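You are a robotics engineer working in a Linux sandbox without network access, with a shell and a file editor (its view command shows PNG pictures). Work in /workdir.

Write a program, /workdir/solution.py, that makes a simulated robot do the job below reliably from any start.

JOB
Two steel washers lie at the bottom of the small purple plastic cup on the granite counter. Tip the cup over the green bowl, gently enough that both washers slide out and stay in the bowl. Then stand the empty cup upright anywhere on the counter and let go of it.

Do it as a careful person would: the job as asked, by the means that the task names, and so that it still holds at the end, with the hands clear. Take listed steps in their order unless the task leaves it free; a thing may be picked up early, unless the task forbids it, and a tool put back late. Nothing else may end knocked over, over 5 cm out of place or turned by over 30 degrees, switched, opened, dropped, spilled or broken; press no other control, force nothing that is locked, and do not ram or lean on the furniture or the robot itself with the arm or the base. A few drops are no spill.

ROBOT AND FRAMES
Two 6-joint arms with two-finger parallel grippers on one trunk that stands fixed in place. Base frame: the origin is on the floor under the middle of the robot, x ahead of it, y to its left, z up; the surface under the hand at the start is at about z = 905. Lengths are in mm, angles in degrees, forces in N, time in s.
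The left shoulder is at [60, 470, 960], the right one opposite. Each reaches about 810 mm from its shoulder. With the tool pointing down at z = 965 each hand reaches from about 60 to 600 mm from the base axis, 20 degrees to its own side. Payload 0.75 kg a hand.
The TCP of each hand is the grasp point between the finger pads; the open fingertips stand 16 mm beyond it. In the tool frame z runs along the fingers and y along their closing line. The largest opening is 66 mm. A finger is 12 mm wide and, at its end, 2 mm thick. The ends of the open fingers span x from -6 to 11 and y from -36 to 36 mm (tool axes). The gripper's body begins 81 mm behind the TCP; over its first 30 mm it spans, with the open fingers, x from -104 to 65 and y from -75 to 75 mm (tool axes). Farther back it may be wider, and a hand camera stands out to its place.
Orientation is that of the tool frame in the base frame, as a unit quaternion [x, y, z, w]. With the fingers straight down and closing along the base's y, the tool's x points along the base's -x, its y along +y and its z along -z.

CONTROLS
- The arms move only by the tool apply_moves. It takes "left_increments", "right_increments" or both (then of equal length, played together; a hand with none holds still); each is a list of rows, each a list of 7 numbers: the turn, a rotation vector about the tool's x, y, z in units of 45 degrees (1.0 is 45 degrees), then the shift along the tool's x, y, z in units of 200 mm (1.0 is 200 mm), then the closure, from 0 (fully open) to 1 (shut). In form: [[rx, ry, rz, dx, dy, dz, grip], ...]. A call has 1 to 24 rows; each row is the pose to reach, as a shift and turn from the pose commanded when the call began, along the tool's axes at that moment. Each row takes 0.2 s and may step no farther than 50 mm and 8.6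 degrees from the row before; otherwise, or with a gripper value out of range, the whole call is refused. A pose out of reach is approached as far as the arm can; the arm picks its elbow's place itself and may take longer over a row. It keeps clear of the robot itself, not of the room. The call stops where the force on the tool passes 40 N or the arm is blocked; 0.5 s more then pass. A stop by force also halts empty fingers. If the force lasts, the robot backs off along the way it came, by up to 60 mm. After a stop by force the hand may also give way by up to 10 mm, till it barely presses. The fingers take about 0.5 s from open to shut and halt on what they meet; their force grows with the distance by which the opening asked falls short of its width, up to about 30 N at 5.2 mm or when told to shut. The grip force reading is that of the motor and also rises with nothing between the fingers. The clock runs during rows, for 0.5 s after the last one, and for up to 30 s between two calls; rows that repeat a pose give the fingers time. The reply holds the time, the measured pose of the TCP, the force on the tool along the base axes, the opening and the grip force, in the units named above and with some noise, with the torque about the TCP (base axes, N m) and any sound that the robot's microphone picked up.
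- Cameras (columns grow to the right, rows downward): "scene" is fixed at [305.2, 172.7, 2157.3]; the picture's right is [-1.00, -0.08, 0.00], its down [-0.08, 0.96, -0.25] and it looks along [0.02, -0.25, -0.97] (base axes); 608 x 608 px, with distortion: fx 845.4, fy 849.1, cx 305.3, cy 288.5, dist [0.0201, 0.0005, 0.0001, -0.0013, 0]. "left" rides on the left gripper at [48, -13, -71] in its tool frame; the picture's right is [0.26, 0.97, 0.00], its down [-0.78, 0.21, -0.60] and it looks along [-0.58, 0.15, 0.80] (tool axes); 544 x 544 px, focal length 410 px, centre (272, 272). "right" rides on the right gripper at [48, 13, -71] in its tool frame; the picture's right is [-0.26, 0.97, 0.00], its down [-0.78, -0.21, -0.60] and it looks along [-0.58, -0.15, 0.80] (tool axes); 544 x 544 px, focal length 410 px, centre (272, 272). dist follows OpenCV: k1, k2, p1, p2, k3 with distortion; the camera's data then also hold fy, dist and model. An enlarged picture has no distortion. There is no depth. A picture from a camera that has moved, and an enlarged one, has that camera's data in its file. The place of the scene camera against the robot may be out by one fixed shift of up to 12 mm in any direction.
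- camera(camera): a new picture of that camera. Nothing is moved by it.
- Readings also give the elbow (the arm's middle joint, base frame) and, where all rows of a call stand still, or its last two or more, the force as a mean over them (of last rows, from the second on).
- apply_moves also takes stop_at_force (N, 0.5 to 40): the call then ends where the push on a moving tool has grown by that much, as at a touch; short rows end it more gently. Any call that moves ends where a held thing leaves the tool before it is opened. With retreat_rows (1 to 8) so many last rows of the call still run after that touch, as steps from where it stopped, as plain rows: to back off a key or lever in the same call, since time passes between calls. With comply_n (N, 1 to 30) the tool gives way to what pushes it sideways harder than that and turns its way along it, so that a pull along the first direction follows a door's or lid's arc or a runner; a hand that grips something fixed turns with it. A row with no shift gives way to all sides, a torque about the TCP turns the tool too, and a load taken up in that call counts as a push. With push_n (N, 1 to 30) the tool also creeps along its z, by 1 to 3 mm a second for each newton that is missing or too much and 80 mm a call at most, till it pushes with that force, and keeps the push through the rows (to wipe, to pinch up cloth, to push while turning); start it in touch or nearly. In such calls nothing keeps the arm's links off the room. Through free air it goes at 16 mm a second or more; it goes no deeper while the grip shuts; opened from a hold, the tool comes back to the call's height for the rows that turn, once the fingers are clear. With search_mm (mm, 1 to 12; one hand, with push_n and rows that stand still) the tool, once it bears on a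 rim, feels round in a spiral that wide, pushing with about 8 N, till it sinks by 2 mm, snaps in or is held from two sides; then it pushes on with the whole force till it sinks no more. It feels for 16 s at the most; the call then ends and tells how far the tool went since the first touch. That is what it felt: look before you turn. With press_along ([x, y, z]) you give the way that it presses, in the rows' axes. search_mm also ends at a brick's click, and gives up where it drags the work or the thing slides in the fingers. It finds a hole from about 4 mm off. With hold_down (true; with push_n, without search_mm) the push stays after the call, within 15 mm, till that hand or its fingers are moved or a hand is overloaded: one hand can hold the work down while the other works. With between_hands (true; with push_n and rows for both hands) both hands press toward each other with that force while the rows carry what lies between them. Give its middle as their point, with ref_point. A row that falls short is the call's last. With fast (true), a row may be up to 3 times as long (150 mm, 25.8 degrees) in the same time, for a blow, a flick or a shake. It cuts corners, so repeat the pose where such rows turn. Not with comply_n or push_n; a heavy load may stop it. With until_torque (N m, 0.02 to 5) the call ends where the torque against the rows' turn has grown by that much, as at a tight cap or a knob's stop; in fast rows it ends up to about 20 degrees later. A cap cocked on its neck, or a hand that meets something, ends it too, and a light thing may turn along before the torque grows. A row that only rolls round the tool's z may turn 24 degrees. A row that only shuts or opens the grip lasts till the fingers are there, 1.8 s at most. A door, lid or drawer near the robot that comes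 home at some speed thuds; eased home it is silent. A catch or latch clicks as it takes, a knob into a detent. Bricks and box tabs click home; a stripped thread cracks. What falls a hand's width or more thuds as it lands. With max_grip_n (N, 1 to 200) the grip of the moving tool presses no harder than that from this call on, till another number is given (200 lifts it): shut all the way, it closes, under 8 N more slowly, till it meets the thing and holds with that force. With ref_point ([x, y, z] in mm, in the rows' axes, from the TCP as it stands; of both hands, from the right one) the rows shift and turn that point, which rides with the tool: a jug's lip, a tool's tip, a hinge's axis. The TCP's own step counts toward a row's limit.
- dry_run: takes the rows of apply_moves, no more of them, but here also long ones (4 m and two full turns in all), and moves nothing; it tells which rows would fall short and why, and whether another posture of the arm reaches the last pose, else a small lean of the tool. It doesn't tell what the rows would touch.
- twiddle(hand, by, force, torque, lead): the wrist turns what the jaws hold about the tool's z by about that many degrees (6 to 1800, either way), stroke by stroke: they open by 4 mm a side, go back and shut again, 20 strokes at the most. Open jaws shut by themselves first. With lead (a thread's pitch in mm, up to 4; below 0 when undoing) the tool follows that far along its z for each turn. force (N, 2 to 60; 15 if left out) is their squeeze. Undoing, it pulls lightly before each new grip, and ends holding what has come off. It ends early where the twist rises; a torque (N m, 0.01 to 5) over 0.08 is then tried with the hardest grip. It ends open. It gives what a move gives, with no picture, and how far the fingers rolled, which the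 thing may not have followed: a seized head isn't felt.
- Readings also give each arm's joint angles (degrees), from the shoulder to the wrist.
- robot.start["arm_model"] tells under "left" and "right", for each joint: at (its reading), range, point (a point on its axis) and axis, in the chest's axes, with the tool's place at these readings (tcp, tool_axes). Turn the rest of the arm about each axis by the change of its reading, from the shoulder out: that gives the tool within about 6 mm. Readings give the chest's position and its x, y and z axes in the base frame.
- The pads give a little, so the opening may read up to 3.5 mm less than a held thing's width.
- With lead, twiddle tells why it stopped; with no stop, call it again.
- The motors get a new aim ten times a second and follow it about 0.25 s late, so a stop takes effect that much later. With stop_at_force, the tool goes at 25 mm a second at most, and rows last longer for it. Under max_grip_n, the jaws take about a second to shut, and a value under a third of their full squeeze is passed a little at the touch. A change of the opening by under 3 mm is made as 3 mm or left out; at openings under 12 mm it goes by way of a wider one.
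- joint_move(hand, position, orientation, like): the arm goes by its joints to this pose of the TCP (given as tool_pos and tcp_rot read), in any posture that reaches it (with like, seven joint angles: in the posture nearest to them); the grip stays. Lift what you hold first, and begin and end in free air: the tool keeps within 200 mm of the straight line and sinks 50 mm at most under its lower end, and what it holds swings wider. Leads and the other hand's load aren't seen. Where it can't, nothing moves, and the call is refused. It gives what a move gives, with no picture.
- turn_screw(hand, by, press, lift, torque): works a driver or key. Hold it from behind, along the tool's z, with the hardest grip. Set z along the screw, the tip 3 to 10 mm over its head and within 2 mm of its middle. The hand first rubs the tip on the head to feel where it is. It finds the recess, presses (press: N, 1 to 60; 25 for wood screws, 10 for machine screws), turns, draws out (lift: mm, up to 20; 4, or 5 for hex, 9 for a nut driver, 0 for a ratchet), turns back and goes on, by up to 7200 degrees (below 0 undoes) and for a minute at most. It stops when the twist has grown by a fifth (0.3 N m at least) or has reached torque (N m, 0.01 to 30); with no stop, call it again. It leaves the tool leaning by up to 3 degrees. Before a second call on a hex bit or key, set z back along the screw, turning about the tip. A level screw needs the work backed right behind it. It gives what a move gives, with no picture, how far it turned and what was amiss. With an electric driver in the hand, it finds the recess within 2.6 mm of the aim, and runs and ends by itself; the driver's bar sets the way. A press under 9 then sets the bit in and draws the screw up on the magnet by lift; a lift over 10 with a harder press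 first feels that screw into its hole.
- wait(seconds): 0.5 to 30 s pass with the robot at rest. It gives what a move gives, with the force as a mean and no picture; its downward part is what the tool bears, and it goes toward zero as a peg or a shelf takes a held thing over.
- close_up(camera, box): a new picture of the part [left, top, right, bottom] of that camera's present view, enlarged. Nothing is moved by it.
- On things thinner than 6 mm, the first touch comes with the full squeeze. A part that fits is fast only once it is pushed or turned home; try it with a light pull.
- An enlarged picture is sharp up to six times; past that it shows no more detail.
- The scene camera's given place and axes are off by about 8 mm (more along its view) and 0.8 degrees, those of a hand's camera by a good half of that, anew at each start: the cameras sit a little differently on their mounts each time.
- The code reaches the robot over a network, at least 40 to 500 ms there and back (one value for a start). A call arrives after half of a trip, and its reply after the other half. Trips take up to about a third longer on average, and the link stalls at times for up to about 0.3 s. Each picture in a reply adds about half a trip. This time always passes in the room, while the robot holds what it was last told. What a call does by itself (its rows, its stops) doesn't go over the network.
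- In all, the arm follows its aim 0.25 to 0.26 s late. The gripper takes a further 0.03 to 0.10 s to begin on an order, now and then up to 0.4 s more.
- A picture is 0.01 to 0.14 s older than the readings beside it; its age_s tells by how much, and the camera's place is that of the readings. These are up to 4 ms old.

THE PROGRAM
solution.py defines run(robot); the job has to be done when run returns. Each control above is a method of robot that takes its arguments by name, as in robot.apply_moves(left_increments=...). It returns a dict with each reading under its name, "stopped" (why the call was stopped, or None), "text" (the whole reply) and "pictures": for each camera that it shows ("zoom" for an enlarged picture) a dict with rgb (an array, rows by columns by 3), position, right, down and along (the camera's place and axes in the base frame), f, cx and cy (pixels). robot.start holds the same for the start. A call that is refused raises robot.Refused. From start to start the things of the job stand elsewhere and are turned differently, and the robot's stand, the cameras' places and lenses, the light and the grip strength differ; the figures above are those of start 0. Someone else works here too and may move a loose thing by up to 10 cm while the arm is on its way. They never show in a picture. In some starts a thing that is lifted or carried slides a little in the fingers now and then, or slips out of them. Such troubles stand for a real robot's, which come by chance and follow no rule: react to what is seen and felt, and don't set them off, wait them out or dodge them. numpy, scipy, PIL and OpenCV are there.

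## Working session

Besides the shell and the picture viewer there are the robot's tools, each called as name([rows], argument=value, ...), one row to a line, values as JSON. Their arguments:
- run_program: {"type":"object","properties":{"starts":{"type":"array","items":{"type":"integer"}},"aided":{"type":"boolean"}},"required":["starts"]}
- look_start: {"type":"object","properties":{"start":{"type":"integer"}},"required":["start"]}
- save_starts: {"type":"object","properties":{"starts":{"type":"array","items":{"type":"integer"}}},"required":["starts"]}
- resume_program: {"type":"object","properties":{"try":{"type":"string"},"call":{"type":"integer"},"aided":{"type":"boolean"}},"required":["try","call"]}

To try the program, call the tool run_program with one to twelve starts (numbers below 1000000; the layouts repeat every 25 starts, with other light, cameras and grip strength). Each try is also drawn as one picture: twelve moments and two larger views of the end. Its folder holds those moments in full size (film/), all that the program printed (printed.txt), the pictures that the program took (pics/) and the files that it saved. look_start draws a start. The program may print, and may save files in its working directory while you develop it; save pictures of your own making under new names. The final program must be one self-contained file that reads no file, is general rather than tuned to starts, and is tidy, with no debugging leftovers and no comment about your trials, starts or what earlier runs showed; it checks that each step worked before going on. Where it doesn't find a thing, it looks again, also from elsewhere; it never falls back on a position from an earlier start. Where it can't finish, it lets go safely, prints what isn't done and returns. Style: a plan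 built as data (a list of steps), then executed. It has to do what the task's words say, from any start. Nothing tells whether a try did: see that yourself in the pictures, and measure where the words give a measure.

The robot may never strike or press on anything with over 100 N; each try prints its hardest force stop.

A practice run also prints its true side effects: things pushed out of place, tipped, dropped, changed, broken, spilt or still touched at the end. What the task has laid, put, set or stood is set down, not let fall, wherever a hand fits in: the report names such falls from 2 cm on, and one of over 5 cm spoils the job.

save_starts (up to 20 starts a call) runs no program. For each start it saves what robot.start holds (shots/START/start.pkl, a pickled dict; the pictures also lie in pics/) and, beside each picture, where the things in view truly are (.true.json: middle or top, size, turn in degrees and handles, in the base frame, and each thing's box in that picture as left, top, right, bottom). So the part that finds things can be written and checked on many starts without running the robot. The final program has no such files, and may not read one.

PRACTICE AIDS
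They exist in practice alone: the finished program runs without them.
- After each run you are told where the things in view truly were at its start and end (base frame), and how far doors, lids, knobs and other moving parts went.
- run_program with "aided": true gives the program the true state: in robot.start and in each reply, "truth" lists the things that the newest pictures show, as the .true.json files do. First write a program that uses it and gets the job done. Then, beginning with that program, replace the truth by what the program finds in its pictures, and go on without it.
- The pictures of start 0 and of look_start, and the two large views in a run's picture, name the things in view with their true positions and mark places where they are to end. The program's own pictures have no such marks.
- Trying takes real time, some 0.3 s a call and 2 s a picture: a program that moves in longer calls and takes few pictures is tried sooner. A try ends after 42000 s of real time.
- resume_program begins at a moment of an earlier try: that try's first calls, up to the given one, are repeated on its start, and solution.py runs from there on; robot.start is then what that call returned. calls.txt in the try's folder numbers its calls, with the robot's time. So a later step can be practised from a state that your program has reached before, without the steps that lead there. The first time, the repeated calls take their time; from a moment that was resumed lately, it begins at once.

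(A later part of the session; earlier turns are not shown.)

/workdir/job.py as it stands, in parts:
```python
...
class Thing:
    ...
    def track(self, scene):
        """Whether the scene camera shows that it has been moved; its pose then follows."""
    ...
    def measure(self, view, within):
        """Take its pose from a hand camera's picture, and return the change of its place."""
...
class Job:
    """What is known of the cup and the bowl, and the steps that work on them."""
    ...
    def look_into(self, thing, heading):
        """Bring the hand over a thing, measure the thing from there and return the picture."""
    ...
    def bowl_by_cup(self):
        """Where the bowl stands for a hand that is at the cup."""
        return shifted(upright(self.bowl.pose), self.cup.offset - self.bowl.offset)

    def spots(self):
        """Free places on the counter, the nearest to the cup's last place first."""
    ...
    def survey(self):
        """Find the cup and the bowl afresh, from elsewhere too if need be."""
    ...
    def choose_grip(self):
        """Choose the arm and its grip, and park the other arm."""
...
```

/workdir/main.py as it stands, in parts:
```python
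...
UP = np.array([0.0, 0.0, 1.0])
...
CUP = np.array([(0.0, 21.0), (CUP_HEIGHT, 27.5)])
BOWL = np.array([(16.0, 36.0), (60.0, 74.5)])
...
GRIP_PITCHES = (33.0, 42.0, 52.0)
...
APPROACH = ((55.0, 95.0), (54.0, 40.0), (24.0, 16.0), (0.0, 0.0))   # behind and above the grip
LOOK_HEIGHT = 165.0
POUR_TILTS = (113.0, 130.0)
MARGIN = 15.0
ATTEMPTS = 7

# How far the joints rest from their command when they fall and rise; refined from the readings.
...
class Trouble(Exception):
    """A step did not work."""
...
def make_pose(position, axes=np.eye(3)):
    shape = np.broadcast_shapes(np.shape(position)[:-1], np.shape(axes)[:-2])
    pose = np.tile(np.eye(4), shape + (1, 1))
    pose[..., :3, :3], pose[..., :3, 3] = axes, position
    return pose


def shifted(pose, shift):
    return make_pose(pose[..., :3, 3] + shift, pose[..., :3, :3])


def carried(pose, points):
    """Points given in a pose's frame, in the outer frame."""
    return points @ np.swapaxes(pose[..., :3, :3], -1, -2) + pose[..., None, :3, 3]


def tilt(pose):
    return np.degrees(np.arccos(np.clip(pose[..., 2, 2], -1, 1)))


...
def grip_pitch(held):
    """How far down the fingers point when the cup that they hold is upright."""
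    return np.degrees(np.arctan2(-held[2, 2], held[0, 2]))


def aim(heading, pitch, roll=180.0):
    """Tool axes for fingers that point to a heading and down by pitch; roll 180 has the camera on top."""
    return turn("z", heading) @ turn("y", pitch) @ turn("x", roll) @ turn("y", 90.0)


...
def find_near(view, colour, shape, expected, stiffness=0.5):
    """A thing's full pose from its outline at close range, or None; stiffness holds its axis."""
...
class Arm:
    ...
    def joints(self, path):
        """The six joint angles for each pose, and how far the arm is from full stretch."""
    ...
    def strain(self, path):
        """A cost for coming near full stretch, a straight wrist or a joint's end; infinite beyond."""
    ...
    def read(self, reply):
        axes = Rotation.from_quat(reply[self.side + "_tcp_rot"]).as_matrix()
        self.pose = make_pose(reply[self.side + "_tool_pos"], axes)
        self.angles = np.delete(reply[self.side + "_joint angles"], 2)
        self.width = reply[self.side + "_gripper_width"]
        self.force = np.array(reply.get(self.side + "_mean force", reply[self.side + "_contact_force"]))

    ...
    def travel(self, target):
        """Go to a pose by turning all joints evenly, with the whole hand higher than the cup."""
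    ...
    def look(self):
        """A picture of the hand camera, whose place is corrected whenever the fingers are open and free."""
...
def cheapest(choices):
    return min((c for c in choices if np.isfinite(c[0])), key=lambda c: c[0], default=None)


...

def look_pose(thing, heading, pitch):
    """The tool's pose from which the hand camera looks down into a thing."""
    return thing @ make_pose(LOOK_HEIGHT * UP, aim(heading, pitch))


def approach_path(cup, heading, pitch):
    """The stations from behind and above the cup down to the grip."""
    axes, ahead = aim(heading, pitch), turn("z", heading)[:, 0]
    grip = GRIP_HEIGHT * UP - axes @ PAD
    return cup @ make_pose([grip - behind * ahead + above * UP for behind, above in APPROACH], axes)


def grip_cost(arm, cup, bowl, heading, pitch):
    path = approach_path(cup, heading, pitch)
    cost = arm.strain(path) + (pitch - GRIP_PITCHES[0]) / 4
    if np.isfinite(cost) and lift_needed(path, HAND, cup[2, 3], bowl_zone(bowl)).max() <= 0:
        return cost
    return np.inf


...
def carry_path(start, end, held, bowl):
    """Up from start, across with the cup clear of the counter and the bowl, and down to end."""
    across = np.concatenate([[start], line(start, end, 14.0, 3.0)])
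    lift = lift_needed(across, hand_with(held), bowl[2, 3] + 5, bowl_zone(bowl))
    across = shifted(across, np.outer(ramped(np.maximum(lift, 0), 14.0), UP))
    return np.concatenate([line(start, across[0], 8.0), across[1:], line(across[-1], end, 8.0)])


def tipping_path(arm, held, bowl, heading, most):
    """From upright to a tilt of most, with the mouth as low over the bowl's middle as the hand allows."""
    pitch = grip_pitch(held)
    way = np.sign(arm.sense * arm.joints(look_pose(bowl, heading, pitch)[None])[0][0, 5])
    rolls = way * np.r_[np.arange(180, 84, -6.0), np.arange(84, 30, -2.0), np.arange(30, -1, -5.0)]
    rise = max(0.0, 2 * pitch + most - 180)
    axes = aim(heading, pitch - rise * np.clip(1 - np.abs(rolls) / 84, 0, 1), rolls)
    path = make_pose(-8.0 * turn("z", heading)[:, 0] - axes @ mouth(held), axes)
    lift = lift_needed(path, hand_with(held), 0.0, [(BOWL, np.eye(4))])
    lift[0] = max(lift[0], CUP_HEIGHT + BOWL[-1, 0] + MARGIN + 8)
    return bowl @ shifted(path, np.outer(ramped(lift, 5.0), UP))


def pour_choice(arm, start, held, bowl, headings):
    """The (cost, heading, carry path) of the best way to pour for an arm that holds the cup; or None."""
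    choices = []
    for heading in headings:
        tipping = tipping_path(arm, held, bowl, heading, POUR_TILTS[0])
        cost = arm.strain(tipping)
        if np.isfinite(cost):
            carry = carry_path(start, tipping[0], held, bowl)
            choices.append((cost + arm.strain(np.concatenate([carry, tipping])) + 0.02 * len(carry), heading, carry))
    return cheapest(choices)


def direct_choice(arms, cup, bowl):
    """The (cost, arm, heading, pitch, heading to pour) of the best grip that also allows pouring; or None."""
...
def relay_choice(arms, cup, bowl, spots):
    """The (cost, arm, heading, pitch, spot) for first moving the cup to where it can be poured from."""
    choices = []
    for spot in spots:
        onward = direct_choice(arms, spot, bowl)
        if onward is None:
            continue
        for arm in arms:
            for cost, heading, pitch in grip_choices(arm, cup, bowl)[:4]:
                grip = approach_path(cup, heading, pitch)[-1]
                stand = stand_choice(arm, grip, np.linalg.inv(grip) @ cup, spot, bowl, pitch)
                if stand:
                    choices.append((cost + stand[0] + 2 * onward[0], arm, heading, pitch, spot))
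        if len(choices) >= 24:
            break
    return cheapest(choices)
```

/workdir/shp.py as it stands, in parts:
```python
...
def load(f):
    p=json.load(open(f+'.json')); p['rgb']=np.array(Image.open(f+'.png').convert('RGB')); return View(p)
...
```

```bash
cd /workdir; cat job.py; echo -------; cat shim.py; echo ------; cat t2.py; echo -----; cat dump.py; echo ----; cat lib.py
```

```text
# ---------------------------------------------------------------- the job

class Thing:
    """The cup or the bowl: how it looks, and where it was last seen standing."""

    def __init__(self, name, shape, colour):
        self.name, self.shape, self.colour = name, shape, colour
        self.pose = None
        self.offset = np.zeros(3)       # from where the scene camera has it to where the hand has it
        self.measured = False

    def sight(self, view):
        """Its pose in a distant picture, or None."""
        return find_level(view, self.colour, self.shape, make_pose(COUNTER_Z * UP))

    def track(self, scene):
        """Whether the scene camera shows that it has been moved; its pose then follows."""
        pose = self.sight(scene)
        shift = np.zeros(3) if pose is None else (pose[:3, 3] + self.offset - self.pose[:3, 3]) * [1, 1, 0]
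        if np.linalg.norm(shift) < 20:
            return False
        self.pose = shifted(self.pose, shift)
        return True

    def measure(self, view, within):
        """Take its pose from a hand camera's picture, and return the change of its place."""
        pose = find_near(view, self.colour, self.shape, self.pose)
        if pose is None:
            raise Trouble(f"the hand camera does not show the {self.name}")
        change = pose[:3, 3] - self.pose[:3, 3]
        print(self.name, pose[:3, 3] + self.shape[-1, 0] * pose[:3, 2], pose[:3, 2] * 57.3, change)  #D
        if np.linalg.norm(change) > within or tilt(pose) > 18:
            raise Trouble(f"the {self.name} does not stand where it did")
        self.pose = pose
        return change


class Job:
    """What is known of the cup and the bowl, and the steps that work on them."""

    def __init__(self, robot):
        self.robot = robot
        self.arms = [Arm(robot, side) for side in ("left", "right")]
        self.cup, self.bowl = Thing("cup", CUP, purple), Thing("bowl", BOWL, green)
        self.overview = self.sample = None      # a scene picture, and a place on the counter in it
        self.arm = self.heading = self.pitch = self.pour_heading = None
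        self.relay_spot = None                  # where the cup must go first, if no arm can do all
        self.held = None                        # the cup in the tool frame
        self.pours = 0
        self.stands = self.empty = self.steel = None    # as last seen; None when not known

    def done(self):
        return bool(self.pours and self.empty and self.stands and self.steel is not None)

    def shortcomings(self):
        steel = self.steel or 0.0
        return [text for missing, text in (
            (not self.pours, "the cup has not been tipped over the bowl"),
            (not self.empty, "the cup has not been seen empty"),
            (steel < 0.6, "no washer has been seen in the bowl"),
            (0.6 <= steel < 1.15, "the second washer has not been seen, unless it lies right under the first"),
            (not self.stands, "the cup has not been seen standing free on the counter")) if missing]

    # Seeing

    def scene(self):
        return View(self.robot.camera(camera="scene")["pictures"]["scene"])

    def vantages(self):
        """Each (picture, whether of the scene camera), with the hands moving out over the counter in turn."""
        self.overview = self.scene()
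        yield self.overview, True
        for arm in self.arms:
            for ahead, inward, heading in ((240, 120, 35.0), (280, 330, 20.0)):
                place = arm.shoulder + [ahead, arm.sense * inward, 260]
                arm.travel(make_pose(place, aim(arm.sense * heading, 90.0, 0.0)))
                yield self.scene(), True
                yield arm.look(), False
            arm.travel(arm.rest)

    def look_into(self, thing, heading):
        """Bring the hand over a thing, measure the thing from there and return the picture."""
        self.arm.travel(look_pose(thing.pose, heading, self.pitch))
        scene = self.scene()
        if self.cup.track(scene) | self.bowl.track(scene) and not self.empty:
            raise Trouble("something has been moved")
        view = self.arm.look()
        change = thing.measure(view, 80.0)
        for other in (self.cup, self.bowl):
            if other is thing or not other.measured:
                other.offset = other.offset + change
            if other is not thing and not other.measured:
                other.pose = shifted(other.pose, change)
        thing.measured = True
        return view

    def bowl_by_cup(self):
        """Where the bowl stands for a hand that is at the cup."""
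        return shifted(upright(self.bowl.pose), self.cup.offset - self.bowl.offset)

    def spots(self):
        """Free places on the counter, the nearest to the cup's last place first."""
        grid = np.mgrid[-4:5, -4:5, 0:1].reshape(3, -1).T * 45.0
        for shift in grid[np.argsort(np.linalg.norm(grid, axis=1))]:
            place = self.cup.pose[:3, 3] + shift
            if np.linalg.norm((place - self.bowl_by_cup()[:3, 3])[:2]) > BOWL[-1, 1] + CUP[-1, 1] + MARGIN:
                if not shift.any() or bare_counter(self.overview, place - self.cup.offset, self.sample):
                    yield make_pose(place)

    def holding(self):
        return self.held is not None and 2 * CUP[0, 1] - 6 < self.arm.width < 2 * CUP[-1, 1] + 4

    def check_hold(self):
        """Make sure that the cup is in the fingers, note how it sits there and return the picture."""
        if not self.holding():
            raise Trouble("the cup is not in the fingers")
        view = self.arm.look()
        cup = find_near(view, purple, CUP, self.arm.pose @ self.held)
        if cup is not None:
            self.held = np.linalg.inv(self.arm.pose) @ cup
            print("held", mouth(self.held), self.held[:3, 2] * 57.3, "centre", cup[:3, 3] + 42.5 * cup[:3, 2], tilt(cup).round(1))  #D
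        else:  #D
            print("Held unseen")  #D
        return view

    # Steps

    def survey(self):
        """Find the cup and the bowl afresh, from elsewhere too if need be."""
        missing = [self.cup, self.bowl]
        for view, fixed in self.vantages():
            for thing in missing[:]:
                pose = thing.sight(view)
                if pose is not None:
                    thing.offset, thing.measured = thing.offset * [1, 1, 0], False
                    thing.pose = shifted(pose, thing.offset * fixed)
                    missing.remove(thing)
            if not missing:
                self.sample = self.cup.pose[:3, 3] - self.cup.offset
                print("survey", self.cup.pose[:3, 3], self.bowl.pose[:3, 3])  #D
                return
        raise Trouble(f"no picture shows the {missing[0].name} standing on the counter")

    def choose_grip(self):
        """Choose the arm and its grip, and park the other arm."""
        cup, bowl = self.cup.pose, self.bowl_by_cup()
        direct = direct_choice(self.arms, cup, bowl)
        choice = direct or relay_choice(self.arms, cup, bowl, self.spots())
        if choice is None:
            raise Trouble("no arm can bring the cup to the bowl")
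        _, self.arm, self.heading, self.pitch, onward = choice
        self.pour_heading, self.relay_spot = (onward, None) if direct else (None, onward)
        print("plan", round(choice[0], 1), choice[1].side, np.array(choice[2:4]), round(onward) if direct else onward[:3, 3])  #D
        for arm in self.arms:
            if arm is not self.arm:
                arm.park()

    def look_into_bowl(self):
        self.steel = steel_in_bowl(self.look_into(self.bowl, self.pour_heading), self.bowl.pose)
        print("steel", round(self.steel, 2))  #D

    def look_into_cup(self):
        self.empty = not washer_in_cup(self.look_into(self.cup, self.heading), self.cup.pose)
        self.stands = True
        print("empty", self.empty)  #D

    def close_in(self):
        """Go down round the cup station by station, steering by the hand camera."""
        arm, cup = self.arm, self.cup
        for station in range(len(APPROACH)):
            path = approach_path(upright(cup.pose), self.heading, self.pitch)
            if lift_needed(path, HAND, cup.pose[2, 3], [(BOWL, self.bowl_by_cup())]).max() > 6:
                raise Trouble("the way to the cup is not free")
            path = approach_path(cup.pose, self.heading, self.pitch)
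            if arm.joints(path)[1].min() < 2:
                raise Trouble("the cup is out of reach")
            arm.go(path[station], 10.0)
            cup.offset = cup.offset + cup.measure(arm.look(), 20.0)
            if station == 1 and self.bowl.track(self.scene()):
                raise Trouble("the bowl has been moved")
        grip = approach_path(cup.pose, self.heading, self.pitch)[-1]
        if np.linalg.norm((grip - arm.pose)[:3, 3]) > 3:
            arm.go(grip, 10.0)

    def pick_up(self):
        arm = self.arm
        arm.grip(1.0)
        self.held, self.stands = np.linalg.inv(arm.pose) @ self.cup.pose, None
        self.check_hold()
        arm.follow(line(arm.goal, shifted(arm.goal, 20 * UP), 5.0))
        self.check_hold()

    def carry_to_bowl(self):
        """Carry the cup upright to over the bowl, following the bowl if it is moved."""
        arm, bowl = self.arm, self.bowl
        bowl.track(self.scene())
        for _ in range(3):
            choice = (pour_choice(arm, arm.goal, self.held, bowl.pose, [self.pour_heading])
                      or pour_choice(arm, arm.goal, self.held, bowl.pose, arm.headings(bowl.pose[:3, 3])))
            if choice is None:
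                raise Trouble("this arm cannot pour into the bowl")
            _, self.pour_heading, carry = choice
            print("pour", choice[:2], bowl.pose[:3, 3])  #D
            arm.follow(carry)
            view = self.check_hold()
            if not bowl.track(self.scene()):
                expected, seen = bowl.pose, find_level(view, green, BOWL, bowl.pose, 0.1, 301)
                if seen is None:
                    raise Trouble("the bowl is not under the cup")
                bowl.pose = seen
                print("under", (seen - expected)[:3, 3])  #D
                if np.linalg.norm((seen - expected)[:3, 3]) < 15:
                    return
        raise Trouble("the cup could not be brought over the bowl")

    def tip(self):
        """Tip the cup, slowly from where the washers may begin to slide, and right it again."""
        arm, bowl = self.arm, self.bowl

        def tipping():
            paths = [tipping_path(arm, self.held, bowl.pose, self.pour_heading, most) for most in POUR_TILTS]
            return paths[1 if self.pours and np.isfinite(arm.strain(paths[1])) else 0]

        def cup_tilt(tool):
            return tilt(np.linalg.inv(bowl.pose) @ tool @ self.held)

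        path = tipping()
        arm.go(path[0], 10.0)
        brink = np.argmax(cup_tilt(path) > 60)
        arm.follow(path[1:brink])
        self.check_hold()
        if bowl.track(self.scene()):
            raise Trouble("the bowl has been moved")
        path, self.empty, self.steel = tipping(), None, None
        for part in np.array_split(path[brink:], 3):
            arm.follow(part)
            self.check_hold()
        reached = cup_tilt(arm.pose)
        arm.follow(shifted(tipping()[np.r_[len(path) - 1:brink:-2, brink:-1:-1]], 12 * UP))
        if reached < 95:
            raise Trouble(f"the cup was tipped by only {reached:.0f} degrees")
        self.pours += 1
        self.check_hold()

    def set_down(self, spots):
        """Carry the cup to the first of these spots that the arm can serve, and lower it onto the counter."""
        arm = self.arm
        self.bowl.track(self.scene())
        bowl = self.bowl_by_cup()

        def pitch():
            return max(grip_pitch(self.held), GRIP_PITCHES[0])

        def standing(height):
            axes = self.cup.pose[:3, :3] @ aim(self.heading, pitch())
            return make_pose(self.cup.pose[:3, 3] + height * UP - axes @ self.held[:3, 3], axes)

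        for spot in spots:
            choice = stand_choice(arm, arm.goal, self.held, spot, bowl, pitch())
            if choice:
                break
        else:
            raise Trouble("there is no free spot for the cup")
        self.heading = choice[1]
        self.cup.pose = make_pose([*spot[:2, 3], self.cup.pose[2, 3]], self.cup.pose[:3, :3])
        arm.follow(carry_path(arm.goal, standing(22), self.held, bowl))
        self.check_hold()
        arm.follow(np.concatenate([line(arm.goal, standing(18), 4.0), line(standing(18), standing(6), 3.0)]))
        arm.lower_to_touch()
        self.check_hold()
        self.cup.pose = arm.pose @ self.held

    def let_go(self):
        """Open, draw back the way the hand came, and check that the cup stands."""
        self.open_and_leave()
        self.cup.measure(self.arm.look(), 25.0)
        self.stands = True

    def open_and_leave(self):
        if self.arm.closure > 0:
            self.arm.grip(0.0)
        self.held = None
        self.arm.draw_back()


# ---------------------------------------------------------------- the plan

def search_plan(job):
    return [("find the cup and the bowl", job.survey),
            ("choose a grip", job.choose_grip)]


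def work_plan(job):
    take = [("look into the cup", job.look_into_cup),
            ("close in on the cup", job.close_in),
            ("pick up the cup", job.pick_up)]
    if job.relay_spot is not None:
        return [*take,
                ("move the cup within reach", lambda: job.set_down(chain([job.relay_spot], job.spots()))),
                ("let go of the cup", job.let_go)]
    return [("look into the bowl", job.look_into_bowl),
            *take,
            ("carry the cup to the bowl", job.carry_to_bowl),
            ("tip the cup", job.tip),
            ("set the cup down", lambda: job.set_down(job.spots())),
            ("let go of the cup", job.let_go),
            ("check that the cup is empty", job.look_into_cup),
            ("check that the washers are in the bowl", job.look_into_bowl)]


def exit_plan(job):
    """The steps that leave the cup on the counter and the hands clear, from wherever the work ended."""
    steps = []
    if job.holding():
        steps.append(("set the cup down", lambda: job.set_down(job.spots())))
    if job.arm and (job.held is not None or job.arm.is_low()):
        steps.append(("free the hand", job.open_and_leave))
    return steps + [(f"park the {arm.side} arm", arm.park) for arm in job.arms]


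def execute(job, plan, until=lambda: False):
    """Carry out (name, step) pairs in order; false if one of them failed."""
    for name, step in plan:
        if until():
            break
        try:
            print("==", name)  #D
            step()
        except (Trouble, job.robot.Refused) as trouble:
            print(f"Could not {name}: {trouble}.")
            return False
    return True


def run(robot):
    job = Job(robot)
    for _ in range(ATTEMPTS):
        if execute(job, search_plan(job)):
            execute(job, work_plan(job), until=job.done)
        clear = any(execute(job, exit_plan(job)) for _ in range(3))
        if job.done() or not clear:
            break
    shortcomings = job.shortcomings() + ([] if clear else ["the hands could not be brought clear"])
    print("Not done: " + "; ".join(shortcomings) + "." if shortcomings else
          "Done: both washers are in the bowl and the empty cup stands on the counter.")
-------


# ---- practice shim
import pickle as _pk
_run = run
class _Spy:
    def __init__(s, robot):
        s._r, s.start, s.Refused, s.log = robot, robot.start, robot.Refused, []
        s.log.append(("start", {}, robot.start))
    def __getattr__(s, name):
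        f = getattr(s._r, name)
        def call(**kw):
            r = f(**kw)
            s.log.append((name, kw, r))
            tr = [t["name"][0]+str([int(x) for x in t["centre"]]+[t.get("tilt")]).replace(" ","") for t in r.get("truth", []) if t["name"][:3] in ("toy", "cer", "was", "sec", "ste")]
            side = "left" if "left_increments" in kw else "right"
            if name == "apply_moves":
                extra = [l for l in r["text"].split("\n") if not l.startswith(("left", "right", "chest", "clock"))]
                print(f"  #{len(s.log)-1} t{r['clock']} {side[0]} n{len(kw[side+'_increments'])} z{r[side+'_tool_pos'][2]} Fz{r.get(side+'_mean force', r[side+'_contact_force'])[2]} w{r[side+'_gripper_width']}", r["stopped"] or "", extra or "", " ".join(tr))
            return r
        return call
def run(robot):
    import io, contextlib, traceback
    np.set_printoptions(precision=1, suppress=True, linewidth=200, legacy="1.25")
    spy = _Spy(robot); buf = io.StringIO()
    try:
        with contextlib.redirect_stdout(buf):
            _run(spy)
    finally:
        open("out.txt", "w").write(buf.getvalue())
        print("\n".join(l for l in buf.getvalue().split("\n") if l[:1].isupper()))
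        _pk.dump(spy.log, open("log.pkl", "wb"))
------
import pickle,time,sys,io,contextlib,numpy as np
from solution import *
np.set_printoptions(precision=0,suppress=True,linewidth=200)
class R:
    Refused=KeyError
    def __init__(s,st): s.start=st
    def camera(s,camera): return s.start
    def apply_moves(s,**k): raise Trouble('move')
for n in range(40):
    st=pickle.load(open(f'shots/{n}/start.pkl','rb')); j=Job(R(st)); t=time.time(); b=io.StringIO()
    with contextlib.redirect_stdout(b):
        try: j.survey(); j.choose_grip()
        except Trouble as e: print(e)
    print(n,b.getvalue().replace('\n',' | '),round(time.time()-t,1))
-----
import pickle,sys,numpy as np,cv2
d=sys.argv[1]; size=int(sys.argv[2]); cols=int(sys.argv[3]); sel=[int(x) for x in sys.argv[4:]]
log=pickle.load(open(d+'/log.pkl','rb')); ims=[]
for i,(n,kw,r) in enumerate(log):
    if i and (not sel or i in sel):
        for k,p in r.get('pictures',{}).items():
            im=cv2.resize(p['rgb'],(size,size),interpolation=cv2.INTER_AREA); cv2.putText(im,f'{i} {k}',(3,14),0,.5,(255,255,0)); ims.append(im)
while len(ims)%cols: ims.append(np.zeros_like(ims[0]))
cv2.imwrite('pics/a.png',np.vstack([np.hstack(ims[i:i+cols]) for i in range(0,len(ims),cols)])[...,::-1])
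----
import pickle,sys,glob,numpy as np,cv2
from main import *
np.set_printoptions(precision=1,suppress=True,linewidth=200)
def hand_views(d):
    log=pickle.load(open(d+'/log.pkl','rb')); mounts={}; last=log[0][2]
    for i,(n,kw,r) in enumerate(log):
        if n=='apply_moves': last=r
        if n!='camera' or kw['camera']=='scene': continue
        side=kw['camera']; v=View(r['pictures'][side])
        tool=make_pose(last[side+'_tool_pos'],Rotation.from_quat(last[side+'_tcp_rot']).as_matrix())
        if side not in mounts: mounts[side]=mount_error(v,tool)
        v.position+=tool[:3,:3]@mounts[side]
        yield i,v,tool,last[side+'_gripper_width'],r.get('truth',[]),last.get('truth',[])
def truth(ts,n):
    t=[t for t in ts if t['name'][:3]==n]
    return t[0] if t else None
def sheet(ims,cols,out='pics/a.png'):
    ims=list(ims)
    while len(ims)%cols: ims.append(ims[0]*0)
    cv2.imwrite(out,np.vstack([np.hstack(ims[i:i+cols]) for i in range(0,len(ims),cols)])[...,::-1])
```

```bash
cd /workdir; cat main.py job.py shim.py > solution.py; time python3 t2.py | head -26; ls runs | tail -30
```

```text
0 survey [365. 148. 914.] [ 447. -162.  914.] | plan 2.0 right [44. 33.] -4 |  0.6
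1 survey [484. -98. 914.] [ 521. -261.  914.] | plan 0.3 right [-14.  33.] -31 |  0.2
2 survey [463. 141. 914.] [ 451. -109.  914.] | plan 5.3 left [-81.  33.] -68 |  0.6
3 survey [452. 134. 914.] [446. -56. 914.] | plan 1.5 left [-96.  33.] -74 |  0.3
4 survey [461. 200. 914.] [ 496. -110.  914.] | plan 0.9 left [-104.   33.] [371. 110. 914.] |  6.8
5 survey [550.  83. 914.] [486. -63. 914.] | plan 3.4 left [-80.  33.] -71 |  0.3
6 survey [338.  88. 914.] [ 463. -114.  914.] | plan 0.4 right [21. 33.] -1 |  0.6
7 survey [494.  46. 914.] [ 422. -136.  914.] | plan 0.9 right [20. 33.] 1 |  0.5
8 survey [450. 232. 914.] [442. -27. 914.] | plan 0.5 left [-101.   33.] -82 |  0.3
9 survey [523. 254. 914.] [487.  85. 914.] | plan 0.4 left [-95.  33.] -84 |  0.3
10 survey [537.  83. 914.] [ 537. -107.  914.] | plan 7.3 right [37. 33.] -5 |  0.5
11 survey [437. -18. 914.] [ 550. -141.  914.] | plan 0.3 right [ 8. 33.] -8 |  0.5
12 survey [405. 126. 914.] [ 389. -117.  914.] | plan 1.9 right [40. 33.] 5 |  0.5
13 survey [417. 202. 914.] [460. -11. 914.] | plan 0.4 left [-107.   33.] -80 |  0.3
14 survey [440. -34. 914.] [ 441. -188.  914.] | plan 0.3 right [-6. 33.] -5 |  0.4
15 survey [550. 130. 914.] [ 500. -102.  914.] | plan 0.8 left [ 7. 33.] [415.  85. 914.] |  5.9
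16 survey [317.  36. 914.] [ 443. -127.  914.] | plan 0.4 right [ 8. 33.] 0 |  0.6
17 survey [501. -59. 914.] [ 424. -177.  914.] | plan 6.9 right [55. 52.] 109 |  0.2
18 survey [450. 200. 914.] [437. -25. 914.] | plan 0.4 left [20. 33.] -23 |  0.3
19 survey [550. 114. 914.] [461. -48. 914.] | plan 1.5 left [-78.  33.] -72 |  0.2
20 survey [431. -23. 914.] [ 512. -267.  914.] | plan 0.5 right [-5. 33.] -18 |  0.2
21 survey [534. 106. 914.] [422. -64. 914.] | plan 1.2 left [-80.  33.] -86 |  0.2
22 survey [383. 118. 914.] [421. -49. 914.] | plan 0.4 left [-102.   33.] -85 |  0.3
23 survey [447. -82. 914.] [ 535. -274.  914.] | plan 0.4 right [-10.  33.] -20 |  0.2
24 survey [401.  81. 914.] [ 526. -101.  914.] | plan 0.4 right [28. 33.] -4 |  0.5
25 survey [353. 123. 914.] [ 429. -185.  914.] | plan 0.6 right [34. 33.] -32 |  0.5
005_start1
005_start8
006_start10
006_start17
006_start4
006_start8
007_start11
007_start12
007_start13
007_start14
007_start15
007_start16
007_start18
007_start2
007_start3
007_start6
007_start7
007_start9
008_start19
008_start20
008_start21
008_start22
008_start23
008_start24
008_start35
008_start42
008_start54
008_start61
008_start77
008_start9
real	0m33.593s
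user	0m33.361s
sys	0m0.492s
```

```bash
cd /workdir; python3 - <<'E'
import re
s=open('main.py').read()
s=s.replace('''LOOK_HEIGHT = 165.0
''','''CUP_VIEW = np.array([-66.0, 0.0, 43.0])         # where the right hand has the top of a thing to look into it
BOWL_VIEW = np.array([-100.0, -20.0, 80.0])
''')
s=s.replace('''def look_pose(thing, heading, pitch):
    """The tool's pose from which the hand camera looks down into a thing."""
    return thing @ make_pose(LOOK_HEIGHT * UP, aim(heading, pitch))
''','''def look_pose(arm, thing, shape, heading, pitch):
    """The tool's pose from which the hand camera looks down into a thing."""
    axes, view = aim(heading, pitch), CUP_VIEW if shape is CUP else BOWL_VIEW
    return thing @ make_pose(shape[-1, 0] * UP - axes @ (view * [1, arm.sense, 1]), axes)
''')
s=s.replace("arm.joints(look_pose(bowl, heading, pitch)[None])","arm.joints(look_pose(arm, bowl, BOWL, heading, pitch)[None])")
open('main.py','w').write(s)
j=open('job.py').read()
j=j.replace("look_pose(thing.pose, heading, self.pitch)","look_pose(self.arm, thing.pose, thing.shape, heading, self.pitch)")
open('job.py','w').write(j)
E
cat main.py job.py shim.py > solution.py
cat > t3.py <<'E'
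import pickle,time,sys,io,contextlib,numpy as np
from solution import *
from multiprocessing import Pool
np.set_printoptions(precision=0,suppress=True,linewidth=200)
class R:
    Refused=KeyError
    def __init__(s,st): s.start=st
    def camera(s,camera): return s.start
    def apply_moves(s,**k): raise Trouble('move')
def one(n):
    st=pickle.load(open(f'shots/{n}/start.pkl','rb')); j=Job(R(st)); t=time.time(); b=io.StringIO()
    with contextlib.redirect_stdout(b):
        try:
            j.survey(); j.choose_grip()
            a=j.arm; cup,bowl=j.cup.pose,j.bowl.pose
            def rep(name,p):
                ang,sl=a.joints(p); room=np.minimum(ang-a.limits[:,0],a.limits[:,1]-ang).min()
                print(f'{name} s{sl.min():.0f} b{ang[:,4].min():.0f} r{room:.0f}')
            rep('lookcup',look_pose(a,cup,CUP,j.heading,j.pitch)[None]); ap=approach_path(cup,j.heading,j.pitch); rep('appr',ap)
            if j.relay_spot is None:
                held=np.linalg.inv(ap[-1])@cup
                rep('lookbowl',look_pose(a,bowl,BOWL,j.pour_heading,j.pitch)[None]); tp=tipping_path(a,held,bowl,j.pour_heading,113); rep('carry',carry_path(ap[-1],tp[0],held,bowl)); rep('tip',tp)
        except Trouble as e: print(e)
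    return f"{n} "+b.getvalue().replace('\n',' | ').replace('survey ','').replace(' 914.','')+f" {time.time()-t:.1f}"
if __name__=='__main__':
    import glob
    ns=sorted(int(x.split('/')[1]) for x in glob.glob('shots/*'))
    for l in Pool(4).map(one,ns,1): print(l)
E
nproc; OMP_NUM_THREADS=1 python3 t3.py
```

```text
2
0 [365. 148.] [ 447. -162. ] | plan 2.0 right [44. 33.] -4 | lookcup s26 b46 r31 | appr s60 b31 r29 | lookbowl s165 b59 r67 | carry s55 b32 r30 | tip s160 b49 r56 |  1.6
1 [484. -98.] [ 521. -261. ] | plan 0.3 right [-14.  33.] -31 | lookcup s68 b73 r43 | appr s86 b64 r39 | lookbowl s126 b73 r53 | carry s98 b64 r39 | tip s116 b63 r47 |  0.6
2 [463. 141.] [ 451. -109. ] | plan 5.3 left [-81.  33.] -68 | lookcup s137 b57 r59 | appr s166 b49 r52 | lookbowl s20 b47 r20 | carry s42 b33 r23 | tip s31 b32 r23 |  1.4
3 [452. 134.] [446. -56.] | plan 1.5 left [-96.  33.] -74 | lookcup s109 b71 r53 | appr s126 b63 r47 | lookbowl s50 b46 r38 | carry s76 b36 r42 | tip s63 b31 r34 |  0.4
4 [461. 200.] [ 496. -110. ] | plan 0.9 left [-104.   33.] [371. 110.] | lookcup s98 b86 r40 | appr s100 b77 r35 |  14.6
5 [550.  83.] [486. -63.] | plan 3.4 left [-80.  33.] -71 | lookcup s46 b62 r37 | appr s79 b52 r34 | lookbowl s24 b50 r33 | carry s49 b40 r34 | tip s35 b35 r27 |  0.8
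6 [338.  88.] [ 463. -114. ] | plan 0.4 right [21. 33.] -1 | lookcup s47 b62 r38 | appr s79 b51 r34 | lookbowl s130 b59 r61 | carry s77 b52 r35 | tip s121 b50 r48 |  1.4
7 [494.  46.] [ 422. -136. ] | plan 0.9 right [20. 33.] 1 | lookcup s24 b54 r30 | appr s58 b41 r29 | lookbowl s167 b59 r67 | carry s53 b42 r29 | tip s161 b49 r56 |  1.1
8 [450. 232.] [442. -27.] | plan 0.5 left [-101.   33.] -82 | lookcup s120 b86 r40 | appr s121 b77 r35 | lookbowl s53 b54 r42 | carry s84 b45 r44 | tip s69 b40 r36 |  0.6
9 [523. 254.] [487.  85.] | plan 0.4 left [-95.  33.] -84 | lookcup s75 b87 r39 | appr s77 b78 r34 | lookbowl s70 b64 r46 | carry s100 b57 r41 | tip s88 b51 r41 |  0.5
10 [537.  83.] [ 537. -107. ] | plan 7.3 right [37. 33.] -5 | lookcup s-5 b57 r9 | appr s27 b28 r20 | lookbowl s78 b60 r49 | carry s23 b32 r20 | tip s66 b52 r36 |  1.2
11 [437. -18.] [ 550. -141. ] | plan 0.3 right [ 8. 33.] -8 | lookcup s78 b59 r46 | appr s110 b50 r41 | lookbowl s86 b60 r51 | carry s91 b51 r41 | tip s74 b51 r38 |  1.3
12 [405. 126.] [ 389. -117. ] | plan 1.9 right [40. 33.] 5 | lookcup s25 b46 r31 | appr s60 b31 r29 | lookbowl s174 b59 r67 | carry s55 b32 r30 | tip s170 b49 r57 |  0.9
13 [417. 202.] [460. -11.] | plan 0.4 left [-107.   33.] -80 | lookcup s129 b86 r40 | appr s130 b77 r34 | lookbowl s54 b53 r42 | carry s85 b45 r44 | tip s70 b40 r37 |  0.7
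14 [440. -34.] [ 441. -188. ] | plan 0.3 right [-6. 33.] -5 | lookcup s56 b74 r40 | appr s75 b64 r36 | lookbowl s181 b59 r67 | carry s86 b56 r37 | tip s177 b50 r59 |  0.6
15 [550. 130.] [ 500. -102. ] | plan 0.8 left [ 7. 33.] [415.  85.] | lookcup s70 b60 r44 | appr s102 b50 r39 |  9.1
16 [317.  36.] [ 443. -127. ] | plan 0.4 right [ 8. 33.] 0 | lookcup s65 b73 r43 | appr s84 b64 r38 | lookbowl s149 b59 r65 | carry s96 b56 r39 | tip s142 b49 r52 |  1.0
17 [501. -59.] [ 424. -177. ] | plan 6.9 right [55. 52.] 109 | lookcup s30 b63 r11 | appr s96 b40 r17 | lookbowl s56 b91 r35 | carry s79 b41 r17 | tip s95 b79 r41 |  0.5
18 [450. 200.] [437. -25.] | plan 0.4 left [20. 33.] -23 | lookcup s144 b71 r55 | appr s159 b63 r49 | lookbowl s80 b48 r49 | carry s88 b45 r45 | tip s73 b40 r37 |  0.6
19 [550. 114.] [461. -48.] | plan 1.5 left [-78.  33.] -72 | lookcup s62 b60 r42 | appr s94 b51 r38 | lookbowl s47 b46 r38 | carry s73 b37 r38 | tip s60 b32 r34 |  0.6
20 [431. -23.] [ 512. -267. ] | plan 0.5 right [-5. 33.] -18 | lookcup s53 b74 r39 | appr s73 b65 r36 | lookbowl s164 b59 r67 | carry s83 b56 r36 | tip s159 b49 r55 |  0.5
21 [534. 106.] [422. -64.] | plan 1.2 left [-80.  33.] -86 | lookcup s69 b60 r44 | appr s101 b50 r39 | lookbowl s37 b56 r37 | carry s66 b46 r40 | tip s51 b41 r32 |  0.5
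22 [383. 118.] [421. -49.] | plan 0.4 left [-102.   33.] -85 | lookcup s141 b71 r55 | appr s157 b63 r50 | lookbowl s49 b54 r41 | carry s79 b45 r43 | tip s64 b40 r35 |  0.8
23 [447. -82.] [ 535. -274. ] | plan 0.4 right [-10.  33.] -20 | lookcup s82 b72 r47 | appr s100 b63 r42 | lookbowl s150 b59 r65 | carry s114 b56 r42 | tip s143 b49 r52 |  0.4
24 [401.  81.] [ 526. -101. ] | plan 0.4 right [28. 33.] -4 | lookcup s48 b50 r38 | appr s83 b39 r35 | lookbowl s82 b60 r50 | carry s78 b39 r35 | tip s70 b52 r37 |  1.6
25 [353. 123.] [ 429. -185. ] | plan 0.6 right [34. 33.] -32 | lookcup s36 b52 r34 | appr s70 b40 r32 | lookbowl s118 b89 r37 | carry s65 b40 r32 | tip s109 b77 r41 |  1.5
26 [507. -64.] [ 545. -227. ] | plan 0.3 right [ 0. 33.] -28 | lookcup s64 b60 r42 | appr s96 b51 r38 | lookbowl s96 b74 r52 | carry s88 b51 r39 | tip s83 b64 r40 |  0.7
27 [450. 132.] [ 438. -122. ] | plan 5.0 right [37. 33.] -12 | lookcup s-0 b60 r9 | appr s33 b34 r22 | lookbowl s120 b73 r53 | carry s28 b36 r22 | tip s109 b63 r46 |  1.9
28 [442. 134.] [434. -57.] | plan 1.2 left [14. 33.] -25 | lookcup s116 b71 r54 | appr s132 b63 r48 | lookbowl s60 b50 r44 | carry s66 b47 r40 | tip s51 b41 r32 |  1.0
29 [444. 196.] [ 483. -117. ] | plan 1.0 left [-105.   33.] [354. 106.] | lookcup s108 b86 r40 | appr s109 b77 r35 |  9.4
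30 [555.  81.] [493. -68.] | plan 4.3 left [-80.  33.] -63 | lookcup s41 b62 r36 | appr s74 b52 r33 | lookbowl s27 b45 r21 | carry s49 b34 r24 | tip s38 b30 r24 |  0.4
31 [371. 116.] [503. -75.] | plan 0.5 right [32. 33.] 0 | lookcup s34 b52 r34 | appr s68 b40 r31 | lookbowl s83 b60 r50 | carry s63 b41 r32 | tip s71 b52 r37 |  0.5
32 [497.  57.] [ 425. -124. ] | plan 1.8 right [20. 33.] 1 | lookcup s15 b57 r26 | appr s48 b42 r26 | lookbowl s158 b59 r67 | carry s43 b43 r27 | tip s153 b49 r54 |  0.8
33 [461. 253.] [448.  -1.] | plan 0.5 left [27. 33.] -21 | lookcup s159 b71 r55 | appr s173 b63 r49 | lookbowl s91 b47 r52 | carry s98 b44 r47 | tip s83 b39 r40 |  0.6
34 [515. 249.] [472.  76.] | plan 0.4 left [-96.  33.] -86 | lookcup s80 b87 r39 | appr s82 b78 r34 | lookbowl s74 b64 r48 | carry s106 b57 r42 | tip s93 b51 r42 |  0.6
35 [551.  89.] [ 549. -101. ] | plan 11.0 right [37. 33.] 7 | lookcup s-17 b56 r9 | appr s15 b30 r15 | lookbowl s89 b47 r51 | carry s10 b34 r15 | tip s82 b39 r39 |  0.9
36 [467. -16.] [ 582. -139. ] | plan 0.4 right [ 6. 33.] 2 | lookcup s59 b60 r41 | appr s92 b51 r37 | lookbowl s85 b48 r50 | carry s84 b45 r37 | tip s77 b39 r38 |  0.9
37 [405. 123.] [ 390. -125. ] | plan 1.8 right [40. 33.] 4 | lookcup s28 b46 r31 | appr s62 b31 r30 | lookbowl s178 b59 r67 | carry s57 b31 r30 | tip s174 b49 r58 |  0.9
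38 [420. 213.] [463.  -8.] | plan 0.4 left [-77.  33.] -80 | lookcup s199 b58 r68 | appr s225 b50 r58 | lookbowl s55 b53 r43 | carry s85 b44 r45 | tip s70 b40 r37 |  0.6
39 [448. -43.] [ 450. -197. ] | plan 0.3 right [-7. 33.] -7 | lookcup s57 b74 r40 | appr s76 b64 r36 | lookbowl s179 b59 r67 | carry s87 b56 r37 | tip s175 b49 r58 |  0.5
```

```bash
cd /workdir; python3 - <<'E'
s=open('main.py').read()
s=s.replace('''    path = approach_path(cup, heading, pitch)
    cost = arm.strain(path) + (pitch - GRIP_PITCHES[0]) / 4
''','''    path = np.concatenate([[look_pose(arm, cup, CUP, heading, pitch)], approach_path(cup, heading, pitch)])
    cost = arm.strain(path) + (pitch - GRIP_PITCHES[0]) / 4
''')
s=s.replace('''        cost = arm.strain(tipping)
        if np.isfinite(cost):
            carry''','''        cost = arm.strain(np.concatenate([[look_pose(arm, bowl, BOWL, heading, grip_pitch(held))], tipping]))
        if np.isfinite(cost):
            carry''')
s=s.replace("ATTEMPTS = 7\n","RELAY_COST = 3.5\nATTEMPTS = 7\n")
s=s.replace("choices.append((cost + stand[0] + 2 * onward[0], arm,","choices.append((RELAY_COST + cost + stand[0] + 2 * onward[0], arm,")
open('main.py','w').write(s)
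j=open('job.py').read()
j=j.replace('''        direct = direct_choice(self.arms, cup, bowl)
        choice = direct or relay_choice(self.arms, cup, bowl, self.spots())
        if choice is None:''','''        choice = direct = direct_choice(self.arms, cup, bowl)
        if direct is None or direct[0] > RELAY_COST + 1:
            choice = cheapest(filter(None, [direct, relay_choice(self.arms, cup, bowl, self.spots())]))
        if choice is None:''')
j=j.replace("(onward, None) if direct else (None, onward)","(onward, None) if choice is direct else (None, onward)")
j=j.replace("round(onward) if direct else","round(onward) if choice is direct else")
open('job.py','w').write(j)
E
cat main.py job.py shim.py > solution.py; sed -i 's/Pool(4)/Pool(2)/' t3.py; OMP_NUM_THREADS=1 python3 t3.py
```

```text
0 [365. 148.] [ 447. -162. ] | plan 4.0 right [44. 33.] -4 | lookcup s26 b46 r31 | appr s60 b31 r29 | lookbowl s165 b59 r67 | carry s55 b32 r30 | tip s160 b49 r56 |  0.7
1 [484. -98.] [ 521. -261. ] | plan 0.3 right [-1. 33.] -31 | lookcup s98 b58 r51 | appr s130 b49 r45 | lookbowl s126 b73 r53 | carry s122 b50 r45 | tip s116 b63 r47 |  0.3
2 [463. 141.] [ 451. -109. ] | plan 6.1 left [ 3. 33.] -44 | lookcup s137 b57 r59 | appr s166 b49 r52 | lookbowl s30 b43 r16 | carry s42 b34 r23 | tip s31 b32 r23 |  3.7
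3 [452. 134.] [446. -56.] | plan 1.5 left [ 1. 33.] -34 | lookcup s140 b57 r60 | appr s169 b49 r53 | lookbowl s66 b41 r35 | carry s76 b36 r42 | tip s63 b31 r34 |  0.3
4 [461. 200.] [ 496. -110. ] | plan 5.0 left [-104.   33.] [416.  65.] | lookcup s98 b86 r40 | appr s100 b77 r35 |  11.5
5 [550.  83.] [486. -63.] | plan 4.5 left [-68.  33.] -71 | lookcup s69 b48 r44 | appr s106 b37 r39 | lookbowl s24 b50 r33 | carry s49 b38 r35 | tip s36 b35 r27 |  0.3
6 [338.  88.] [ 463. -114. ] | plan 0.5 right [33. 33.] -1 | lookcup s70 b48 r44 | appr s107 b37 r39 | lookbowl s130 b59 r61 | carry s102 b38 r40 | tip s121 b50 r48 |  0.6
7 [494.  46.] [ 422. -136. ] | plan 3.1 right [20. 33.] 1 | lookcup s24 b54 r30 | appr s58 b41 r29 | lookbowl s167 b59 r67 | carry s53 b42 r29 | tip s161 b49 r56 |  0.4
8 [450. 232.] [442. -27.] | plan 0.5 left [11. 33.] -22 | lookcup s188 b58 r68 | appr s215 b50 r61 | lookbowl s76 b48 r48 | carry s84 b45 r44 | tip s69 b40 r36 |  0.3
9 [523. 254.] [487.  85.] | plan 0.4 left [-95.  33.] -84 | lookcup s75 b87 r39 | appr s77 b78 r34 | lookbowl s70 b64 r46 | carry s100 b57 r41 | tip s88 b51 r41 |  0.3
10 [537.  83.] [ 537. -107. ] | plan 4.6 left [-9. 33.] [402.  38.] | lookcup s78 b47 r46 | appr s115 b37 r41 |  5.7
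11 [437. -18.] [ 550. -141. ] | plan 0.3 right [ 8. 33.] -8 | lookcup s78 b59 r46 | appr s110 b50 r41 | lookbowl s86 b60 r51 | carry s91 b51 r41 | tip s74 b51 r38 |  0.5
12 [405. 126.] [ 389. -117. ] | plan 2.5 left [10. 33.] -41 | lookcup s133 b71 r55 | appr s149 b63 r50 | lookbowl s48 b43 r33 | carry s57 b39 r38 | tip s44 b34 r29 |  0.4
13 [417. 202.] [460. -11.] | plan 0.4 left [18. 33.] -20 | lookcup s167 b72 r54 | appr s181 b63 r48 | lookbowl s78 b48 r49 | carry s85 b45 r44 | tip s70 b40 r37 |  0.3
14 [440. -34.] [ 441. -188. ] | plan 0.6 right [-6. 33.] -5 | lookcup s56 b74 r40 | appr s75 b64 r36 | lookbowl s181 b59 r67 | carry s86 b56 r37 | tip s177 b50 r59 |  0.4
15 [550. 130.] [ 500. -102. ] | plan 4.4 left [ 7. 33.] [415.  40.] | lookcup s70 b60 r44 | appr s102 b50 r39 |  9.1
16 [317.  36.] [ 443. -127. ] | plan 0.4 right [21. 33.] 0 | lookcup s96 b58 r50 | appr s127 b50 r44 | lookbowl s149 b59 r65 | carry s129 b50 r45 | tip s142 b49 r52 |  0.7
17 [501. -59.] [ 424. -177. ] | plan 9.5 left [-80.  33.] [411. -14.] | move |  6.2
18 [450. 200.] [437. -25.] | plan 0.4 left [20. 33.] -23 | lookcup s144 b71 r55 | appr s159 b63 r49 | lookbowl s80 b48 r49 | carry s88 b45 r45 | tip s73 b40 r37 |  0.4
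19 [550. 114.] [461. -48.] | plan 1.6 left [ 6. 33.] -32 | lookcup s62 b60 r42 | appr s94 b51 r38 | lookbowl s63 b41 r35 | carry s73 b37 r38 | tip s60 b32 r34 |  0.3
20 [431. -23.] [ 512. -267. ] | plan 0.5 right [ 8. 33.] -18 | lookcup s84 b59 r47 | appr s116 b50 r42 | lookbowl s164 b59 r67 | carry s116 b50 r43 | tip s159 b49 r55 |  0.2
21 [534. 106.] [422. -64.] | plan 1.2 left [ 4. 33.] -26 | lookcup s69 b60 r44 | appr s101 b50 r39 | lookbowl s60 b50 r44 | carry s66 b47 r40 | tip s51 b41 r32 |  0.3
22 [383. 118.] [421. -49.] | plan 0.4 left [ 8. 33.] -25 | lookcup s141 b71 r55 | appr s157 b63 r50 | lookbowl s72 b49 r47 | carry s79 b45 r43 | tip s64 b40 r35 |  0.3
23 [447. -82.] [ 535. -274. ] | plan 0.4 right [-10.  33.] -20 | lookcup s82 b72 r47 | appr s100 b63 r42 | lookbowl s150 b59 r65 | carry s114 b56 r42 | tip s143 b49 r52 |  0.3
24 [401.  81.] [ 526. -101. ] | plan 1.0 right [28. 33.] -4 | lookcup s48 b50 r38 | appr s83 b39 r35 | lookbowl s82 b60 r50 | carry s78 b39 r35 | tip s70 b52 r37 |  0.6
25 [353. 123.] [ 429. -185. ] | plan 1.9 right [34. 33.] -32 | lookcup s36 b52 r34 | appr s70 b40 r32 | lookbowl s118 b89 r37 | carry s65 b40 r32 | tip s109 b77 r41 |  0.6
26 [507. -64.] [ 545. -227. ] | plan 0.4 right [ 0. 33.] -28 | lookcup s64 b60 r42 | appr s96 b51 r38 | lookbowl s96 b74 r52 | carry s88 b51 r39 | tip s83 b64 r40 |  0.2
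27 [450. 132.] [ 438. -122. ] | plan 4.6 left [ 1. 33.] [360.  87.] | lookcup s140 b57 r60 | appr s169 b49 r53 |  3.7
28 [442. 134.] [434. -57.] | plan 1.2 left [14. 33.] -25 | lookcup s116 b71 r54 | appr s132 b63 r48 | lookbowl s60 b50 r44 | carry s66 b47 r40 | tip s51 b41 r32 |  0.3
29 [444. 196.] [ 483. -117. ] | plan 5.4 left [-105.   33.] [354. 106.] | lookcup s108 b86 r40 | appr s109 b77 r35 |  10.2
30 [555.  81.] [493. -68.] | plan 5.5 left [-68.  33.] -63 | lookcup s65 b48 r42 | appr s101 b38 r38 | lookbowl s27 b45 r21 | carry s49 b33 r24 | tip s38 b30 r24 |  2.6
31 [371. 116.] [503. -75.] | plan 2.0 right [32. 33.] 0 | lookcup s34 b52 r34 | appr s68 b40 r31 | lookbowl s83 b60 r50 | carry s63 b41 r32 | tip s71 b52 r37 |  0.7
32 [497.  57.] [ 425. -124. ] | plan 4.6 left [-1. 33.] [407.  57.] | lookcup s66 b60 r43 | appr s98 b50 r38 |  2.6
33 [461. 253.] [448.  -1.] | plan 0.5 left [27. 33.] -21 | lookcup s159 b71 r55 | appr s173 b63 r49 | lookbowl s91 b47 r52 | carry s98 b44 r47 | tip s83 b39 r40 |  0.4
34 [515. 249.] [472.  76.] | plan 0.4 left [-96.  33.] -86 | lookcup s80 b87 r39 | appr s82 b78 r34 | lookbowl s74 b64 r48 | carry s106 b57 r42 | tip s93 b51 r42 |  0.3
35 [551.  89.] [ 549. -101. ] | plan 4.3 left [-8. 33.] [416.  -1.] | lookcup s72 b48 r44 | appr s109 b37 r40 |  6.7
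36 [467. -16.] [ 582. -139. ] | plan 0.5 right [18. 33.] 2 | lookcup s83 b47 r47 | appr s121 b37 r42 | lookbowl s85 b48 r50 | carry s92 b37 r42 | tip s77 b39 r38 |  0.4
37 [405. 123.] [ 390. -125. ] | plan 3.3 left [10. 33.] -41 | lookcup s132 b71 r55 | appr s148 b63 r50 | lookbowl s41 b45 r32 | carry s50 b40 r36 | tip s37 b35 r27 |  0.5
38 [420. 213.] [463.  -8.] | plan 0.4 left [20. 33.] -20 | lookcup s170 b72 r54 | appr s183 b63 r48 | lookbowl s78 b48 r49 | carry s85 b45 r45 | tip s70 b40 r37 |  0.3
39 [448. -43.] [ 450. -197. ] | plan 0.5 right [-7. 33.] -7 | lookcup s57 b74 r40 | appr s76 b64 r36 | lookbowl s179 b59 r67 | carry s87 b56 r37 | tip s175 b49 r58 |  0.4
```

```bash
cd /workdir; python3 - <<'E'
j=open('job.py').read()
old=j[j.index("    def measure(self, view, within):"):j.index("class Job:")]
new='''    def measure(self, view, within):
        """Take its pose from a hand camera's picture, and return the change of its place."""
        pose = find_near(view, self.colour, self.shape, self.pose)
        if pose is None:
            raise Trouble(f"the hand camera does not show the {self.name}")
        off_centre = carried(pose, self.shape[-1:, :1] * UP)[0] - carried(self.pose, self.shape[-1:, :1] * UP)[0]
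        print(self.name, pose[:3, 3] + self.shape[-1, 0] * pose[:3, 2], pose[:3, 2] * 57.3, off_centre)  #D
        if np.linalg.norm(off_centre) > CENTRED:
            pose = shifted(self.pose, off_centre)
        if np.linalg.norm(off_centre) > within or tilt(pose) > 18:
            raise Trouble(f"the {self.name} does not stand where it did")
        change, self.pose = (pose - self.pose)[:3, 3], pose
        return change


'''
j=j.replace(old,new)
old=j[j.index("    def look_into(self, thing, heading):"):j.index("    def bowl_by_cup(self):")]
new='''    def look_into(self, thing, heading):
        """Centre the hand camera over a thing, measure the thing from there and return the picture."""
        for _ in range(4):
            self.arm.travel(look_pose(self.arm, thing.pose, thing.shape, heading, self.pitch))
            scene = self.scene()
            if self.cup.track(scene) | self.bowl.track(scene) and not self.empty:
                raise Trouble("something has been moved")
            view = self.arm.look()
            change = thing.measure(view, 80.0)
            thing.offset, thing.measured = thing.offset + change, True
            for other in (self.cup, self.bowl):
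                if not other.measured:
                    other.offset, other.pose = other.offset + change, shifted(other.pose, change)
            if np.linalg.norm(change) <= CENTRED:
                return view
        raise Trouble(f"the hand camera could not be centred over the {thing.name}")

'''
j=j.replace(old,new)
open('job.py','w').write(j)
s=open('main.py').read()
s=s.replace("MARGIN = 15.0\n","MARGIN = 15.0\nCENTRED = 15.0                                  # a thing's tilt is only trusted in a picture this well aimed\n")
open('main.py','w').write(s)
E
cat main.py job.py shim.py > solution.py; python3 -c "import solution"
```

```text
(no output)
```

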